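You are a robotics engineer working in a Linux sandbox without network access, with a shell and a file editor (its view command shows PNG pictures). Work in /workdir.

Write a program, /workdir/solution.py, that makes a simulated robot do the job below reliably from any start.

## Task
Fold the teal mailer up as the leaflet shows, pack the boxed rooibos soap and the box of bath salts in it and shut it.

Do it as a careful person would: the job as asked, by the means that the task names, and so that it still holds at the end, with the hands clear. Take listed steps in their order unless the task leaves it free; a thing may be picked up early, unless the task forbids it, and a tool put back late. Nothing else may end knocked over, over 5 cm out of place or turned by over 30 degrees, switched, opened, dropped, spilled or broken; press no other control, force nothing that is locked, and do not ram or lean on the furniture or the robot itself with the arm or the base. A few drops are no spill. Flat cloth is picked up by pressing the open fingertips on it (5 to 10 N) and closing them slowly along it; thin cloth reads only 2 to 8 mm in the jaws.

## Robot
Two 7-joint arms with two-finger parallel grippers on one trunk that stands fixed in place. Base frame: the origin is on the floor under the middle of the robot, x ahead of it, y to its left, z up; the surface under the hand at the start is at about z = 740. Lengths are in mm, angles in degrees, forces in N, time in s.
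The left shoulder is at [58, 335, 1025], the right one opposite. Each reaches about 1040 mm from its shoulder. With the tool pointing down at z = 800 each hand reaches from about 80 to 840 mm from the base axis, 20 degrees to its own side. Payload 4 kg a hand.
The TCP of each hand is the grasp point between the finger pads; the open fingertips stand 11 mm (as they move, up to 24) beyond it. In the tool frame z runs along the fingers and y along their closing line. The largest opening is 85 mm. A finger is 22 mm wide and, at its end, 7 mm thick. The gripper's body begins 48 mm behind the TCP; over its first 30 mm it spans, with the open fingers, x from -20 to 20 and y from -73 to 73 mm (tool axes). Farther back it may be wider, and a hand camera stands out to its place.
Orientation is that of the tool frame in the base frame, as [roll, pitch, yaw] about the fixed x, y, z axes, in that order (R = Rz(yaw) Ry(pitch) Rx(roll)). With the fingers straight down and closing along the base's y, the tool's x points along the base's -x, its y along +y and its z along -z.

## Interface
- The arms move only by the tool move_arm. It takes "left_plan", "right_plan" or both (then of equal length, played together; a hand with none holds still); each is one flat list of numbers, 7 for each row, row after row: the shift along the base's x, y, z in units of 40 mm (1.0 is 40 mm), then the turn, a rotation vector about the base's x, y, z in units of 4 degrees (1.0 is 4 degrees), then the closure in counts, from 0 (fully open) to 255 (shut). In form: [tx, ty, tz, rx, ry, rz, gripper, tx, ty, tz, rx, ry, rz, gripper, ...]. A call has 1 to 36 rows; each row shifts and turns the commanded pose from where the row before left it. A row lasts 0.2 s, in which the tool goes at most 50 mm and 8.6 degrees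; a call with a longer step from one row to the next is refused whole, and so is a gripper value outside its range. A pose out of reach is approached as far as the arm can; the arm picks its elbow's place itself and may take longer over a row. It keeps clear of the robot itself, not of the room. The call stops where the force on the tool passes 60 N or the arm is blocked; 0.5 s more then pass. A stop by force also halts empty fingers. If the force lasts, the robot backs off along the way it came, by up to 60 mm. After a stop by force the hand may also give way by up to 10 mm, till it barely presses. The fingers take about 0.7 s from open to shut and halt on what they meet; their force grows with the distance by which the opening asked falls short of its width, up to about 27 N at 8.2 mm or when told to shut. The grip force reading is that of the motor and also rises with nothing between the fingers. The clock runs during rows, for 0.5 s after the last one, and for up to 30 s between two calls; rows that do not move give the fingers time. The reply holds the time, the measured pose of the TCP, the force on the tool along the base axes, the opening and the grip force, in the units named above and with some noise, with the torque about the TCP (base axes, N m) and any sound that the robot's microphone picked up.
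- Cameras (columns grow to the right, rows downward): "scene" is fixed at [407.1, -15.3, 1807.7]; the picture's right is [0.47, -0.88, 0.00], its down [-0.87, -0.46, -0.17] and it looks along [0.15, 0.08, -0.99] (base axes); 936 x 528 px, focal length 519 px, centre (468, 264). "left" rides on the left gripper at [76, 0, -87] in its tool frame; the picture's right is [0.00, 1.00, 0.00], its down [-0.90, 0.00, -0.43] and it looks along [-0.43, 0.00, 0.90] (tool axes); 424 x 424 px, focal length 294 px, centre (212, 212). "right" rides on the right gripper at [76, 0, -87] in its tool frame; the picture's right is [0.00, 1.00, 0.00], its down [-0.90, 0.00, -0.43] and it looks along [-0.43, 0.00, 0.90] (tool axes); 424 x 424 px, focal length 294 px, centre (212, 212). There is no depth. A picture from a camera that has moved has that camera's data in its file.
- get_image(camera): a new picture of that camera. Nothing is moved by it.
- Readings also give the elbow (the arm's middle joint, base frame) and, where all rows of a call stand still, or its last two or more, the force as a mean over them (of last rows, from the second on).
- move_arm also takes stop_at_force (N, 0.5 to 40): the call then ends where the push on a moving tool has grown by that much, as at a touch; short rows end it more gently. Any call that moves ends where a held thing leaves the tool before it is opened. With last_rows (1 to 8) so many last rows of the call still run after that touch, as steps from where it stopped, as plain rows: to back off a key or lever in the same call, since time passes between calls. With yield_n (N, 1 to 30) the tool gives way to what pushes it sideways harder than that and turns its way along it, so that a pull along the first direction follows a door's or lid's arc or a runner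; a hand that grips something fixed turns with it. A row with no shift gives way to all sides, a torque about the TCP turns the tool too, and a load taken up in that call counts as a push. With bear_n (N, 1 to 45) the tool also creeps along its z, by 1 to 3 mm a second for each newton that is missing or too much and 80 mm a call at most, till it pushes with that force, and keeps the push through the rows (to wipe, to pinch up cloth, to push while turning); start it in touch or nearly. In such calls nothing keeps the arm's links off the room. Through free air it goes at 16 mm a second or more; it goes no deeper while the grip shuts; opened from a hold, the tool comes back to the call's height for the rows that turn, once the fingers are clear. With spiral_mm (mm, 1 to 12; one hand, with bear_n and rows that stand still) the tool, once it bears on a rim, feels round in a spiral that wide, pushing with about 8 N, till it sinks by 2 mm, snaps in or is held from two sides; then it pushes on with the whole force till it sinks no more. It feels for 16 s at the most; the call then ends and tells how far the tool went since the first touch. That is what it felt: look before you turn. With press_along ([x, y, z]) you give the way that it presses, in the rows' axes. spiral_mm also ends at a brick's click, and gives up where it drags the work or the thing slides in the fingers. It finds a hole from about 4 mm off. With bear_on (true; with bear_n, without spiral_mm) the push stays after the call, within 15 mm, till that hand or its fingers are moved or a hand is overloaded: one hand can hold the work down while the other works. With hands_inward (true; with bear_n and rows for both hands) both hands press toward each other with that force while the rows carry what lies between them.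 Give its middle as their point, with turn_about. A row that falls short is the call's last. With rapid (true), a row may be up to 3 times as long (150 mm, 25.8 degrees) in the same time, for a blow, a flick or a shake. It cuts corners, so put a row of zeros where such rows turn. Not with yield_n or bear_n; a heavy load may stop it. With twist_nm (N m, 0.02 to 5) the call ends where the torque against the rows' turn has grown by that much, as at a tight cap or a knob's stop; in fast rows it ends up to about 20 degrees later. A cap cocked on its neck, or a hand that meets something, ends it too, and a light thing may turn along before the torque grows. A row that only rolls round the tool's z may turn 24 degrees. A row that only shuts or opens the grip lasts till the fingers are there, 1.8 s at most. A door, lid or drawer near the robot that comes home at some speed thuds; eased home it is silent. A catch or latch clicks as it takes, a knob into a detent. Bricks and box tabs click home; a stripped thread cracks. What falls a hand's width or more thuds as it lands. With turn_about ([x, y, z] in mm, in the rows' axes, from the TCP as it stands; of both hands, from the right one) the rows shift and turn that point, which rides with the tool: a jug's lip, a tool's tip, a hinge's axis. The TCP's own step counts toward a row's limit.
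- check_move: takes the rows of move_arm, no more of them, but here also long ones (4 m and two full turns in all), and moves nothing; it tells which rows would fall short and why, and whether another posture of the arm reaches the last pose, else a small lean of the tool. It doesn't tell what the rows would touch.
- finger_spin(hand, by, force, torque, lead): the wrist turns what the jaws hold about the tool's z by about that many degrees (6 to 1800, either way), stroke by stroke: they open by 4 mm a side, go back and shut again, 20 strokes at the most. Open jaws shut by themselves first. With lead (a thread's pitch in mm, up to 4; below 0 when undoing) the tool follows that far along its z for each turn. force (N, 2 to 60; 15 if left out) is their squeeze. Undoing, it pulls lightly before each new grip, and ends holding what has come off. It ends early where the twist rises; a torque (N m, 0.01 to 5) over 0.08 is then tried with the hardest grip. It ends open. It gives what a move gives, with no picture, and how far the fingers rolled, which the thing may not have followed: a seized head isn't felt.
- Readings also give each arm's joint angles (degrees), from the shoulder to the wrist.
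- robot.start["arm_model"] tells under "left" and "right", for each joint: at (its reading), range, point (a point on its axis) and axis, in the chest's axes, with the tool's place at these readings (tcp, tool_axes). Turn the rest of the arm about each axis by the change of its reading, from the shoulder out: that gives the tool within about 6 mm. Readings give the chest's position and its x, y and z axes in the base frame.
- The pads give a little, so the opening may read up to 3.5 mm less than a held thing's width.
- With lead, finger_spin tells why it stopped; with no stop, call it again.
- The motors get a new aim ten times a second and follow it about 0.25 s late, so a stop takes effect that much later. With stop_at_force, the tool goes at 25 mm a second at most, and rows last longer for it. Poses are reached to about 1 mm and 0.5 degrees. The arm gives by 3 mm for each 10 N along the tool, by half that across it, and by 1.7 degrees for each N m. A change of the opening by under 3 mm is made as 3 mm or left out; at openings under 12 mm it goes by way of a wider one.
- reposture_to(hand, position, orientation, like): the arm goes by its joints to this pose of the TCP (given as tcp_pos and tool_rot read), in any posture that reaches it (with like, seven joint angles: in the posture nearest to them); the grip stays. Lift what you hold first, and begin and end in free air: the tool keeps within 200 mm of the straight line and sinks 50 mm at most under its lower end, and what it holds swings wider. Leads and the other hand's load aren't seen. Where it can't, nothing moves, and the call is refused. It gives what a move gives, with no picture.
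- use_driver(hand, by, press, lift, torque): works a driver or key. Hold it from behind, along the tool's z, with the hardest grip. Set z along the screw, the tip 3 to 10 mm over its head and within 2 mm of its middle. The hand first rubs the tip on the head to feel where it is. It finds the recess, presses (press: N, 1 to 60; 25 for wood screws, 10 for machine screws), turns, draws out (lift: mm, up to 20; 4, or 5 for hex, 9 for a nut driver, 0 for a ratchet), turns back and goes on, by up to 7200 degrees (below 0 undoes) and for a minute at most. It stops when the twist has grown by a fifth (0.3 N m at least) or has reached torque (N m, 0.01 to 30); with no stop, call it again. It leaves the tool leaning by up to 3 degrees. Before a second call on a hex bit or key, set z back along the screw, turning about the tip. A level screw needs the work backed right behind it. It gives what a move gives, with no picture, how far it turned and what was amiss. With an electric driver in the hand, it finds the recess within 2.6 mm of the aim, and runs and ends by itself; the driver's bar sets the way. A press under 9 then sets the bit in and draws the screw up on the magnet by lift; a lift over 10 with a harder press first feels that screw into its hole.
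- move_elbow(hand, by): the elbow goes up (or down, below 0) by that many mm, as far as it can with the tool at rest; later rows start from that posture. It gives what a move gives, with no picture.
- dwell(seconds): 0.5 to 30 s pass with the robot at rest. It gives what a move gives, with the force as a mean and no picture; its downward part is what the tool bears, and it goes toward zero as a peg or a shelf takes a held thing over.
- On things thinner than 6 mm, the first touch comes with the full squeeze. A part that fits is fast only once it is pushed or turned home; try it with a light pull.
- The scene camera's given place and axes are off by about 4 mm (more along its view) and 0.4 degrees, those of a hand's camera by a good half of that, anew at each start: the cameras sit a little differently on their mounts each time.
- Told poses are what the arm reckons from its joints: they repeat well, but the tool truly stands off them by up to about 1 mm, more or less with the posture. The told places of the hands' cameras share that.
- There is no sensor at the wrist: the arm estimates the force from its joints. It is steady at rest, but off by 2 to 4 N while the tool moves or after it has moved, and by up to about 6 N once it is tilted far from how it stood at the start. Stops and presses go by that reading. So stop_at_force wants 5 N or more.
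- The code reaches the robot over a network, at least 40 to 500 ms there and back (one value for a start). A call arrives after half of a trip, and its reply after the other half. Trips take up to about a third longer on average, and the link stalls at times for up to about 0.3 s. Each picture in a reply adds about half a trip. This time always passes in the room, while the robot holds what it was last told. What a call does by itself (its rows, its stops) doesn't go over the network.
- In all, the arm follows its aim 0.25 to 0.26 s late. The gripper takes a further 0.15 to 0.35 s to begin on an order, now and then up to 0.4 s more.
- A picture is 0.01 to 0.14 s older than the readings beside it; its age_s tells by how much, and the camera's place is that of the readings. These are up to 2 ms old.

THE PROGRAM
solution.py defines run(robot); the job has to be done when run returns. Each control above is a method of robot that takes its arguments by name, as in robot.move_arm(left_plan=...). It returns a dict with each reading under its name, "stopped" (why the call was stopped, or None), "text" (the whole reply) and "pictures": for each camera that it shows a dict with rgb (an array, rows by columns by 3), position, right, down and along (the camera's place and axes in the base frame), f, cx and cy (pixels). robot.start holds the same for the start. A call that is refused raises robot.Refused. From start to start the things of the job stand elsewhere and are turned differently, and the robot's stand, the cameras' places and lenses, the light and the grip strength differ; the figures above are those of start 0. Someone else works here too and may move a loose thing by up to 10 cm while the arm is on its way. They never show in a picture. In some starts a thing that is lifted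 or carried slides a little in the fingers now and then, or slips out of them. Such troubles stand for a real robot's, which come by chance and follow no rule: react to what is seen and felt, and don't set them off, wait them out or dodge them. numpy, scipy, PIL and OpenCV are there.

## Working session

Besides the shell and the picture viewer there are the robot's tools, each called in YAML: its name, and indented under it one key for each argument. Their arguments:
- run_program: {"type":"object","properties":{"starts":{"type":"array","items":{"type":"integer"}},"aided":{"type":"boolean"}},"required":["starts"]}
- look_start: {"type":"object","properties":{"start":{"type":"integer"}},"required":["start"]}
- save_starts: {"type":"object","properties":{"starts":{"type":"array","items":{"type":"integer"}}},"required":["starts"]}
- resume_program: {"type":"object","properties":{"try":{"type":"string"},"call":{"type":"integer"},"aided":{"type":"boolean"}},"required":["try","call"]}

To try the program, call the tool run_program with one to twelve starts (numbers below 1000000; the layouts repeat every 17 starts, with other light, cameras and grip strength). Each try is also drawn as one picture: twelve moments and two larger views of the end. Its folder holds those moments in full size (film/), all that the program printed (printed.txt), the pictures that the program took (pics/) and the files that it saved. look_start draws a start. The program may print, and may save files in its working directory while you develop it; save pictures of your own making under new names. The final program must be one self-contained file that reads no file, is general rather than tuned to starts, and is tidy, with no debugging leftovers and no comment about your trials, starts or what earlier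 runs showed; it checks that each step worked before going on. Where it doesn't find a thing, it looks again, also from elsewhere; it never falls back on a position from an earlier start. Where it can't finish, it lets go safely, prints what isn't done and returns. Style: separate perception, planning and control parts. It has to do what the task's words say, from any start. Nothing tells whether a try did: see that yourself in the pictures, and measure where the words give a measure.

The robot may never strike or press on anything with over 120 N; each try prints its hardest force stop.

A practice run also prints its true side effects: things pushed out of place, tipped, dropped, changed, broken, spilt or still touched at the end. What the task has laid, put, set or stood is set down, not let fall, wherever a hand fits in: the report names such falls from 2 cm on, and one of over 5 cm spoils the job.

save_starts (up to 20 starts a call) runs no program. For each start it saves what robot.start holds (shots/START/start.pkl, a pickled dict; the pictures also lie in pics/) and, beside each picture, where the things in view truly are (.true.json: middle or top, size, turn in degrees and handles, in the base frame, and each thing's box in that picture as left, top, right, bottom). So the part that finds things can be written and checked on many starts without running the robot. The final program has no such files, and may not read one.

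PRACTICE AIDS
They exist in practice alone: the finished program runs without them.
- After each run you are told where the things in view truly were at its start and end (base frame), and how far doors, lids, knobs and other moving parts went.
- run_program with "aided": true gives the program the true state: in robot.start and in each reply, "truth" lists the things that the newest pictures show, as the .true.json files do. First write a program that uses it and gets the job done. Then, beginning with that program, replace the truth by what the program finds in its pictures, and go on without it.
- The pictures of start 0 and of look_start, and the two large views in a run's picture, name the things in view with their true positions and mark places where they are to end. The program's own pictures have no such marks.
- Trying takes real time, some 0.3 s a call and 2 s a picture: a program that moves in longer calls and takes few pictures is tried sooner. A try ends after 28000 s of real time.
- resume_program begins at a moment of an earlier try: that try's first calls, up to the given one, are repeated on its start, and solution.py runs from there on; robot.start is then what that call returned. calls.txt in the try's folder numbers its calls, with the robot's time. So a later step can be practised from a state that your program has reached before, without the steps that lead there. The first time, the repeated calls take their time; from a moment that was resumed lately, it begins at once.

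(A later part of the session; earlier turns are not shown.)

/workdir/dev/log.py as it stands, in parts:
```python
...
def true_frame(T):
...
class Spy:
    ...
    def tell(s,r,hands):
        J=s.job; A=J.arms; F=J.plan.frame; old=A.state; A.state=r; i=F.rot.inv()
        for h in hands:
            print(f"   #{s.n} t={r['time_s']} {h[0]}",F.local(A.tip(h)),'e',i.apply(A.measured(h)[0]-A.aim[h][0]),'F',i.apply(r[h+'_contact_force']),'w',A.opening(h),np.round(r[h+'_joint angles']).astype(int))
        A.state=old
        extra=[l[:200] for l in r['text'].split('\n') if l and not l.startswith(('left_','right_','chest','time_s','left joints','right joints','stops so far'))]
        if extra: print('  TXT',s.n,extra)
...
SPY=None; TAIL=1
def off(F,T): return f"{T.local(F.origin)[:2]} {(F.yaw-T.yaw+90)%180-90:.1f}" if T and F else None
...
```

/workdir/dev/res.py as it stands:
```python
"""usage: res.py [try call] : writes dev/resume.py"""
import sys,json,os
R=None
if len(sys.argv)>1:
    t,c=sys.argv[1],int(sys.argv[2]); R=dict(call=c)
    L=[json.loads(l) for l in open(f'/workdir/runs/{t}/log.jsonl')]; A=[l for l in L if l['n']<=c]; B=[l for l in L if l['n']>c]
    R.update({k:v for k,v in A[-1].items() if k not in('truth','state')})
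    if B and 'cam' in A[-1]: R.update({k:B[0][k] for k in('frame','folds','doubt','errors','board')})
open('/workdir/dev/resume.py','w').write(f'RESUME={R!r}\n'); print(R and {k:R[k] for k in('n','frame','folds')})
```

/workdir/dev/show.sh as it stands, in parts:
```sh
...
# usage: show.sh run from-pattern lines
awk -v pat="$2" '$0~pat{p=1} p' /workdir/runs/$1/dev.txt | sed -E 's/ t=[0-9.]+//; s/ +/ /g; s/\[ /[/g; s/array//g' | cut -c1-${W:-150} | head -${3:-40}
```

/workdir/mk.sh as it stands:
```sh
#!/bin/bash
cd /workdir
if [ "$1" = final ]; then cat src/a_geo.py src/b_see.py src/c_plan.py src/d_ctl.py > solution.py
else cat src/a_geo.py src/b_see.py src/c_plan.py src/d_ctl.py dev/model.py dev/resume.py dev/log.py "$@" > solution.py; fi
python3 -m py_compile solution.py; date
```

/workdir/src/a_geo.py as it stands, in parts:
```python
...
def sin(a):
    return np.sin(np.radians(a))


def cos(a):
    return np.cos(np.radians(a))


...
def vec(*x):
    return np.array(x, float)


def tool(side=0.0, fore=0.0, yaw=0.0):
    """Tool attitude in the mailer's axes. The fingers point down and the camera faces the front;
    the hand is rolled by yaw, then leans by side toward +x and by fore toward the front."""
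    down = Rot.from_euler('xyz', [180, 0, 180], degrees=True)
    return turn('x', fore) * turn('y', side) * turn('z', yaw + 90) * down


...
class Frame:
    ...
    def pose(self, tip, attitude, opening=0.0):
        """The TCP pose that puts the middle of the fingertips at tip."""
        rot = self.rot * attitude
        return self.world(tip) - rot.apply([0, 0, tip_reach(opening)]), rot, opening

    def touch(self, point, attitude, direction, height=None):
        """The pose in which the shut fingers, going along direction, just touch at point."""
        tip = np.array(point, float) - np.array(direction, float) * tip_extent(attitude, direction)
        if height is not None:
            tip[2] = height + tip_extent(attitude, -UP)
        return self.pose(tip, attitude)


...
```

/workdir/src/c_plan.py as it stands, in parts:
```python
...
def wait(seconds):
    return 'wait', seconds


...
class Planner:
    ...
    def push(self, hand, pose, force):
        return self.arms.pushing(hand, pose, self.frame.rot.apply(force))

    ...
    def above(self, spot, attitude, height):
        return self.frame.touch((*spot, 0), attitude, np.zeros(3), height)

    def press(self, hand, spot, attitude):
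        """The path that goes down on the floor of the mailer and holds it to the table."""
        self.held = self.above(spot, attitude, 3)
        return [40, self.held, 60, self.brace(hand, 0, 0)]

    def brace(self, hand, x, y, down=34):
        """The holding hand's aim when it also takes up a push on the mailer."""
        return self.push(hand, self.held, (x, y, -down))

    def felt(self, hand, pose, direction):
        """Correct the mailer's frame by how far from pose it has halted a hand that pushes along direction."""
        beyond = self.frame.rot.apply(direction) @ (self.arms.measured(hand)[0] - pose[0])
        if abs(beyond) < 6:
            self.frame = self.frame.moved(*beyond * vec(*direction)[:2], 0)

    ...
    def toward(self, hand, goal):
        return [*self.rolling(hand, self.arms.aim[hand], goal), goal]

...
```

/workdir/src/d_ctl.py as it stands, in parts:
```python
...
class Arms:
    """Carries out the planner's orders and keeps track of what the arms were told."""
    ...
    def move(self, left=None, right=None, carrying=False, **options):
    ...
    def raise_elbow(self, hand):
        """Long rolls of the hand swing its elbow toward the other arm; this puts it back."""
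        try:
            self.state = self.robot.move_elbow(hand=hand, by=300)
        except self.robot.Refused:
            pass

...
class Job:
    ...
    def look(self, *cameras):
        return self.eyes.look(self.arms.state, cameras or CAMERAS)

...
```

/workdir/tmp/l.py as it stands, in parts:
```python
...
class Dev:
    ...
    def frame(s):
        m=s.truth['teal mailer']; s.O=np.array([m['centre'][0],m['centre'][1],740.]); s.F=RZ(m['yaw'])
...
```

```bash
cd /workdir && cat > dev/x7.py <<'EOF'
def custom(job, stages):
    def t():
        A=job.arms; P=job.plan; x=30; push=21; spot=(20,-25); holder=tool(side=-25, yaw=270)
        def see():
            v=job.look('scene'); T=SPY.truth
            print('      true',off(true_frame(T),P.frame), [(t['centre'][2],t.get('now')) for n,t in T.items() if n in('teal mailer','teal mailer front wall')])
        def on_wall(a, force=0, lap=12, back=0):
            attitude = tool(side=20 * np.clip((a - 30) / 60, 0, 1) * (lap > 5))
            out, normal = vec(0, -cos(a), sin(a)), vec(0, sin(a), cos(a))
            point = vec(x, -59 - back, 1.5) + (62.5 if a < 90 else 48) * out - 1.5 * normal
            height = min(46, point[2] - lap) if a < 90 else point[2]
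            return P.push('right', P.frame.touch(point, attitude, (0, 1, 0), height), -force * out + min(4, a / 3) * normal)
        A.move(left=P.toward('left', P.above((-60, 25), holder, 90)), right=[P.above((x + 30, -145), tool(), 70)])
        A.raise_elbow('left')
        A.move(left=[P.above(spot, holder, 8), *P.press('left', spot, holder)],
                 right=[P.above((x, -140), tool(), 15), 60, P.above((x, -140), tool(), -3), wait(0.6), on_wall(0, 0, 3, 1)])
        A.move(left=[12, P.brace('left', 0, -0.8 * push, 36)], right=[wait(0.2), 15, on_wall(0, push, 3), wait(0.4)])
        see()
        P.felt('right', on_wall(0), (0, 1, 0))
        for a,lap in ((0,3),(3,2),(4.5,1.5),(6,1),(7.5,1),(9,1),(10.5,1),(12,1),(15,1),(18,1),(24,1)):
            A.move(right=[15,on_wall(a,push,lap),wait(0.4)]); SPY.tell(A.state,['left']); see()
    return [('t',t)]
Arms.let_go=lambda s:None
EOF
python3 dev/res.py 075_start183 19; ./mk.sh dev/x7.py
```

```text
{'n': 19, 'frame': [472.0236010841954, 199.33968298868893, -90.23288467206478], 'folds': {'front': 9.399999999999999}}
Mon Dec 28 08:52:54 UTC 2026
```

resume_program:
  try: "075_start183"
  call: 19
  aided: true

```text
start 183: the program ran to its end; ended at 53 s after 14 calls; force stops 1, the hardest at 60 N; side effects: gift mailer is still touched; picture: runs/077_start183/film.png
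truly, at the start (base frame, mm): teal mailer middle [504.0, 238.0, 741.0], turned -123.0 degrees; boxed rooibos soap middle [488.0, -211.0, 757.0], turned 2.0 degrees; teal mailer inside top [508.0, 236.0, 743.0], turned -123.0 degrees; box of bath salts middle [484.0, -119.0, 757.0], turned 2.0 degrees; teal mailer front wall middle [429.0, 287.0, 741.0], turned to 0.0 degrees (shut 90.0, open 0.0); teal mailer back wall middle [580.0, 189.0, 741.0], turned to -0.0 degrees (shut 90.0, open 0.0); teal mailer right outer wall middle [433.0, 129.0, 741.0], turned to -0.0 degrees (shut 90.0, open 0.0); teal mailer right front ear middle [363.0, 185.0, 741.0], turned to -0.0 degrees (shut 90.0, open 0.0); teal mailer left outer wall middle [575.0, 347.0, 741.0], turned to -0.0 degrees (shut 90.0, open 0.0); teal mailer left front ear middle [496.0, 388.0, 741.0], turned to -0.0 degrees (shut 90.0, open 0.0); teal mailer right back ear middle [513.0, 88.0, 741.0], turned to 0.0 degrees (shut 90.0, open 0.0); teal mailer right wall top middle [414.0, 100.0, 741.0], turned to 0.0 degrees (shut 90.0, open 0.0); teal mailer left back ear middle [645.0, 291.0, 741.0], turned to 0.0 degrees (shut 90.0, open 0.0); teal mailer left wall top middle [594.0, 376.0, 741.0], turned to 0.0 degrees (shut 90.0, open 0.0); teal mailer right inner wall middle [396.0, 71.0, 741.0], turned to 0.0 degrees (shut 90.0, open 0.0); teal mailer lid middle [655.0, 140.0, 741.0], turned to -0.0 degrees (shut 90.0, open 0.0)
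truly, at the end (base frame, mm): teal mailer middle [475.0, 200.0, 742.0], turned -89.0 degrees; boxed rooibos soap middle [488.0, -211.0, 757.0], turned 2.0 degrees; teal mailer inside top [479.0, 201.0, 743.0], turned -89.0 degrees; box of bath salts middle [484.0, -119.0, 757.0], turned 2.0 degrees; teal mailer front wall middle [385.0, 199.0, 741.0], turned to 0.0 degrees (shut 90.0, open 0.0); teal mailer right front ear middle [388.0, 78.0, 742.0], turned to 0.1 degrees (shut 90.0, open 0.0); teal mailer back wall middle [566.0, 202.0, 741.0], turned to -0.0 degrees (shut 90.0, open 0.0); teal mailer right outer wall middle [477.0, 70.0, 742.0], turned to 0.3 degrees (shut 90.0, open 0.0); teal mailer left outer wall middle [474.0, 330.0, 742.0], turned to 0.4 degrees (shut 90.0, open 0.0); teal mailer left front ear middle [385.0, 320.0, 742.0], turned to 0.3 degrees (shut 90.0, open 0.0); teal mailer right wall top middle [478.0, 36.0, 742.0], turned to -0.0 degrees (shut 90.0, open 0.0); teal mailer right back ear middle [566.0, 81.0, 742.0], turned to 0.6 degrees (shut 90.0, open 0.0); teal mailer left wall top middle [473.0, 365.0, 742.0], turned to -0.0 degrees (shut 90.0, open 0.0); teal mailer left back ear middle [563.0, 323.0, 742.0], turned to 0.2 degrees (shut 90.0, open 0.0); teal mailer right inner wall middle [478.0, 1.0, 742.0], turned to -0.0 degrees (shut 90.0, open 0.0); teal mailer lid middle [655.0, 203.0, 742.0], turned to 0.0 degrees (shut 90.0, open 0.0)
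truly, parts that move: teal mailer front wall turns from 90 (shut) to 0 (open) degrees: 0 at the start, 0 to 0.3 on the way, 0 at the end; teal mailer back wall turns from 90 (shut) to 0 (open) degrees: -0 at the start, -0 to 0.2 on the way, -0 at the end; teal mailer right outer wall turns from 90 (shut) to 0 (open) degrees: -0 at the start, -0 to 0.5 on the way, 0.3 at the end; teal mailer right front ear turns from 90 (shut) to 0 (open) degrees: -0 at the start, -0 to 0.1 on the way, 0.1 at the end; teal mailer left outer wall turns from 90 (shut) to 0 (open) degrees: -0 at the start, -0 to 0.6 on the way, 0.4 at the end; teal mailer left front ear turns from 90 (shut) to 0 (open) degrees: -0 at the start, -0 to 0.3 on the way, 0.3 at the end; teal mailer right back ear turns from 90 (shut) to 0 (open) degrees: 0 at the start, 0 to 0.6 on the way, 0.6 at the end; teal mailer right wall top turns from 90 (shut) to 0 (open) degrees: 0 at the start, 0 to 0 on the way, -0 at the end
Stopped: stopped in row 3 (left hand): the force on the tool passed its limit at 60 N (the readings are from after the stop); the commanded pose is now the meas
```

```bash
cd /workdir && grep -v '  see' runs/077_start183/dev.txt | sed -E 's/ t=[0-9.]+//; s/ +/ /g; s/\[ /[/g; s/ w [0-9.]+ .*//' | cut -c1-200
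```

```text
 #20 l [-60.2 24.9 94. ] e [-0.2 -0.2 -0.7] F [-0.4 -1.1 1.8]
 #20 r [59.5 -145.3 70.6] e [-0.5 -0.4 0.6] F [0.9 0.7 0.7]
 #21 l [-60.5 24.9 94. ] e [-0.5 -0.2 -0.7] F [-0.4 -1.1 1.9]
 TXT 21 ['left hand out of reach, approached as far as the arm can: row 1']
 #22 l [19.5 -24.9 6.8] e [-0.3 3.9 17.2] F [-1.5 -0.4 40.2]
 #22 r [30.2 -133.2 -2.9] e [0.3 0.3 0.1] F [-1.8 -1.6 2.7]
 #23 l [19.7 -25.3 6.8] e [-1.7 14. 18.5] F [-1.2 12. 38.6]
 #23 r [30.5 -133.2 -2. ] e [-1.2 -17.4 -0.7] F [2.8 -21.4 4.9]
 true [-0.7 3.7] 0.6 [(741.0, None), (742.0, 0.3)]
 #25 r [30.5 -133.2 -2. ] e [-1.1 -17.6 -0.7] F [2.8 -21.4 4.9]
 #25 l [19.8 -25.4 6.8] e [-1.6 13.9 18.5] F [-1.1 11.9 38.6]
 true [-0.7 3.4] 0.6 [(741.0, None), (742.0, 0.3)]
 #27 r [30.6 -133.2 -2. ] e [-1.1 -17.5 -4.9] F [0.3 -20.1 -2.1]
 #27 l [19.8 -25.5 6.8] e [-1.6 13.8 18.5] F [-1.3 11.7 38.9]
 true [-0.7 3.3] 0.6 [(741.0, None), (742.0, 0.3)]
 #29 r [30.6 -133.2 -2. ] e [-1.1 -17.6 -7. ] F [-1. -19.5 -5.6]
 #29 l [19.8 -25.6 6.8] e [-1.6 13.7 18.5] F [-1.2 11.4 39. ]
 true [-0.7 3.2] 0.6 [(741.0, None), (742.0, 0.3)]
 #31 r [30.6 -133.1 -0.7] e [-1.1 -17.6 -7.8] F [-2.2 -19.1 -1.2]
 #31 l [19.8 -25.7 6.8] e [-1.6 13.6 18.5] F [-1.1 11.1 39.3]
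 true [-0.7 3.2] 0.6 [(741.0, None), (742.0, 0.3)]
 #33 r [31.6 -126.8 2.9] e [0. -11.8 -5.8] F [-1. 0.4 1.7]
 TXT 33 ['stopped in row 3 (left hand): the force on the tool passed its limit at 60 N (the readings are from after the stop); the commanded pose is now the measured one']
Stopped: stopped in row 3 (left hand): the force on the tool passed its limit at 60 N (the readings are from after the stop); the commanded pose is now the measured one. Not done: t.
```

```bash
cd /workdir && cat > dev/x7.py <<'EOF'
def custom(job, stages):
    def t():
        A=job.arms; P=job.plan; x=40; push=16; spot=(5,25); holder=tool(side=-25, yaw=270)
        def see():
            v=job.look('scene'); T=SPY.truth
            print('      true',off(true_frame(T),P.frame), [(t['centre'][2],t.get('now')) for n,t in T.items() if n in('teal mailer','teal mailer front wall')])
        def on_edge(a, force=0, back=0, lift=0):
            fore=5
            out, normal = vec(0, -cos(a), sin(a)), vec(0, sin(a), cos(a))
            point = vec(x, -59 - back, 1.5+lift) + 62.5 * out - 1.5 * normal
            return P.push('right', P.frame.pose(point+42.5*vec(0,cos(fore),sin(fore)), tool(fore=fore,yaw=-90), 85), -force * out + min(4, a / 3) * normal)
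        A.move(left=P.toward('left', P.above((-60, 25), holder, 90)), right=[on_edge(0,0,10,70)])
        A.raise_elbow('left')
        A.move(left=[P.above(spot, holder, 8), *P.press('left', spot, holder)],
                 right=[on_edge(0,0,8,15), 60, on_edge(0,0,8,-2), wait(0.6), on_edge(0, 0, 1, -2)])
        A.move(left=[12, P.brace('left', 0, -0.6 * push, 34)], right=[wait(0.2), 15, on_edge(0, push, 0,-2), wait(0.4)])
        see()
        P.felt('right', on_edge(0), (0, 1, 0))
        for a,lap in ((0,2),(3,1),(4.5,1),(6,1),(7.5,1),(9,1),(10.5,1),(12,1),(15,1),(18,1),(24,1),(30,1),(36,1)):
            A.move(right=[15,on_edge(a,push,0,-lap),wait(0.4)]); see()
    return [('t',t)]
Arms.let_go=lambda s:None
EOF
python3 dev/res.py 075_start183 19; ./mk.sh dev/x7.py
```

```text
{'n': 19, 'frame': [472.0236010841954, 199.33968298868893, -90.23288467206478], 'folds': {'front': 9.399999999999999}}
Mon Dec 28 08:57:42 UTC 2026
```

resume_program:
  try: "075_start183"
  call: 19
  aided: true

```text
start 183: the program ran to its end; ended at 52 s after 12 calls; force stops 1, the hardest at 60 N; side effects: gift mailer is still touched; picture: runs/078_start183/film.png
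truly, at the start (base frame, mm): teal mailer middle [504.0, 238.0, 741.0], turned -123.0 degrees; boxed rooibos soap middle [488.0, -211.0, 757.0], turned 2.0 degrees; teal mailer inside top [508.0, 236.0, 743.0], turned -123.0 degrees; box of bath salts middle [484.0, -119.0, 757.0], turned 2.0 degrees; teal mailer front wall middle [429.0, 287.0, 741.0], turned to 0.0 degrees (shut 90.0, open 0.0); teal mailer back wall middle [580.0, 189.0, 741.0], turned to -0.0 degrees (shut 90.0, open 0.0); teal mailer right outer wall middle [433.0, 129.0, 741.0], turned to -0.0 degrees (shut 90.0, open 0.0); teal mailer right front ear middle [363.0, 185.0, 741.0], turned to -0.0 degrees (shut 90.0, open 0.0); teal mailer left outer wall middle [575.0, 347.0, 741.0], turned to -0.0 degrees (shut 90.0, open 0.0); teal mailer left front ear middle [496.0, 388.0, 741.0], turned to -0.0 degrees (shut 90.0, open 0.0); teal mailer right back ear middle [513.0, 88.0, 741.0], turned to 0.0 degrees (shut 90.0, open 0.0); teal mailer right wall top middle [414.0, 100.0, 741.0], turned to 0.0 degrees (shut 90.0, open 0.0); teal mailer left back ear middle [645.0, 291.0, 741.0], turned to 0.0 degrees (shut 90.0, open 0.0); teal mailer left wall top middle [594.0, 376.0, 741.0], turned to 0.0 degrees (shut 90.0, open 0.0); teal mailer right inner wall middle [396.0, 71.0, 741.0], turned to 0.0 degrees (shut 90.0, open 0.0); teal mailer lid middle [655.0, 140.0, 741.0], turned to -0.0 degrees (shut 90.0, open 0.0)
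truly, at the end (base frame, mm): teal mailer middle [478.0, 200.0, 741.0], turned -89.0 degrees; boxed rooibos soap middle [488.0, -211.0, 757.0], turned 2.0 degrees; teal mailer inside top [482.0, 200.0, 743.0], turned -89.0 degrees; box of bath salts middle [484.0, -119.0, 757.0], turned 2.0 degrees; teal mailer front wall middle [388.0, 199.0, 742.0], turned to 0.5 degrees (shut 90.0, open 0.0); teal mailer back wall middle [569.0, 201.0, 742.0], turned to 0.1 degrees (shut 90.0, open 0.0); teal mailer right front ear middle [391.0, 77.0, 742.0], turned to 0.0 degrees (shut 90.0, open 0.0); teal mailer right outer wall middle [480.0, 70.0, 742.0], turned to 0.3 degrees (shut 90.0, open 0.0); teal mailer left outer wall middle [476.0, 330.0, 742.0], turned to 0.5 degrees (shut 90.0, open 0.0); teal mailer left back ear middle [565.0, 322.0, 742.0], turned to 0.4 degrees (shut 90.0, open 0.0); teal mailer right back ear middle [569.0, 80.0, 742.0], turned to 0.6 degrees (shut 90.0, open 0.0); teal mailer right wall top middle [480.0, 35.0, 742.0], turned to -0.0 degrees (shut 90.0, open 0.0); teal mailer left front ear middle [387.0, 320.0, 742.0], turned to 0.3 degrees (shut 90.0, open 0.0); teal mailer left wall top middle [476.0, 365.0, 742.0], turned to 0.0 degrees (shut 90.0, open 0.0); teal mailer lid middle [657.0, 203.0, 742.0], turned to -0.2 degrees (shut 90.0, open 0.0); teal mailer right inner wall middle [481.0, 1.0, 742.0], turned to -0.0 degrees (shut 90.0, open 0.0)
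truly, parts that move: teal mailer front wall turns from 90 (shut) to 0 (open) degrees: 0 at the start, 0 to 0.5 on the way, 0.5 at the end; teal mailer back wall turns from 90 (shut) to 0 (open) degrees: -0 at the start, -0 to 0.2 on the way, 0.1 at the end; teal mailer right outer wall turns from 90 (shut) to 0 (open) degrees: -0 at the start, -0 to 0.5 on the way, 0.3 at the end; teal mailer right front ear turns from 90 (shut) to 0 (open) degrees: -0 at the start, -0 to -0 on the way, 0 at the end; teal mailer left outer wall turns from 90 (shut) to 0 (open) degrees: -0 at the start, -0 to 0.5 on the way, 0.5 at the end; teal mailer left front ear turns from 90 (shut) to 0 (open) degrees: -0 at the start, -0 to 0.3 on the way, 0.3 at the end; teal mailer right back ear turns from 90 (shut) to 0 (open) degrees: 0 at the start, 0 to 0.6 on the way, 0.6 at the end; teal mailer right wall top turns from 90 (shut) to 0 (open) degrees: 0 at the start, 0 to 0 on the way, -0 at the end
Stopped: stopped in row 3 (left hand): the force on the tool passed its limit at 60 N (the readings are from after the stop); the commanded pose is now the meas
```

```bash
cd /workdir && grep -v '  see' runs/078_start183/dev.txt | sed -E 's/ t=[0-9.]+//; s/ +/ /g; s/\[ /[/g; s/( w [0-9.]+) .*/\1/' | cut -c1-200
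```

```text
 #20 l [-60.6 25. 94.3] e [-0.5 -0.1 -0.3] F [-0.5 1.2 1.6] w 0.0
 #20 r [38.9 -89.7 74.1] e [-1.1 -0.5 0.4] F [0.4 -1.7 1.4] w 85.1
 #21 l [-60.7 25. 94.3] e [-0.6 -0.1 -0.3] F [-0.4 1.3 1.7] w 0.0
 TXT 21 ['left hand out of reach, approached as far as the arm can: row 1']
 #22 l [4.3 25.1 6.8] e [-0.5 4. 17.3] F [-3.7 -4.1 37.2] w 0.0
 #22 r [40.1 -80.8 2.1] e [0.1 -0.6 0.4] F [0.8 -0.8 0.5] w 85.1
 #23 l [4.3 25. 6.8] e [-1.2 10.3 18.3] F [0.3 6.3 36. ] w 0.0
 #23 r [38.8 -78.8 2.1] e [-2.3 -12.5 -1.9] F [1. -16.1 0.9] w 85.5
 true [-0.7 3.7] 0.6 [(741.0, None), (742.0, 0.3)]
 #25 r [38.8 -79.4 2.1] e [-2.3 -13.2 -1.9] F [0.9 -17.1 1.4] w 85.5
 true [-0.7 3.1] 0.6 [(741.0, None), (742.0, 0.3)]
 #27 r [38.8 -79.4 2.3] e [-2.3 -13.4 -6.1] F [-1. -16.4 -4.7] w 85.5
 true [-0.7 3.1] 0.6 [(741.0, None), (742.0, 0.3)]
 #29 r [38.8 -79.4 2.5] e [-2.3 -13.5 -7.6] F [-2.1 -15.7 -8. ] w 85.5
 true [-0.7 3.1] 0.6 [(741.0, None), (742.0, 0.3)]
 #31 r [39.3 -74.2 4.9] e [-1.8 -8.5 -6.7] F [0.1 -0.1 0.9] w 85.1
 TXT 31 ['stopped in row 3 (left hand): the force on the tool passed its limit at 60 N (the readings are from after the stop); the commanded pose is now the measured one']
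Stopped: stopped in row 3 (left hand): the force on the tool passed its limit at 60 N (the readings are from after the stop); the commanded pose is now the measured one. Not done: t.
```

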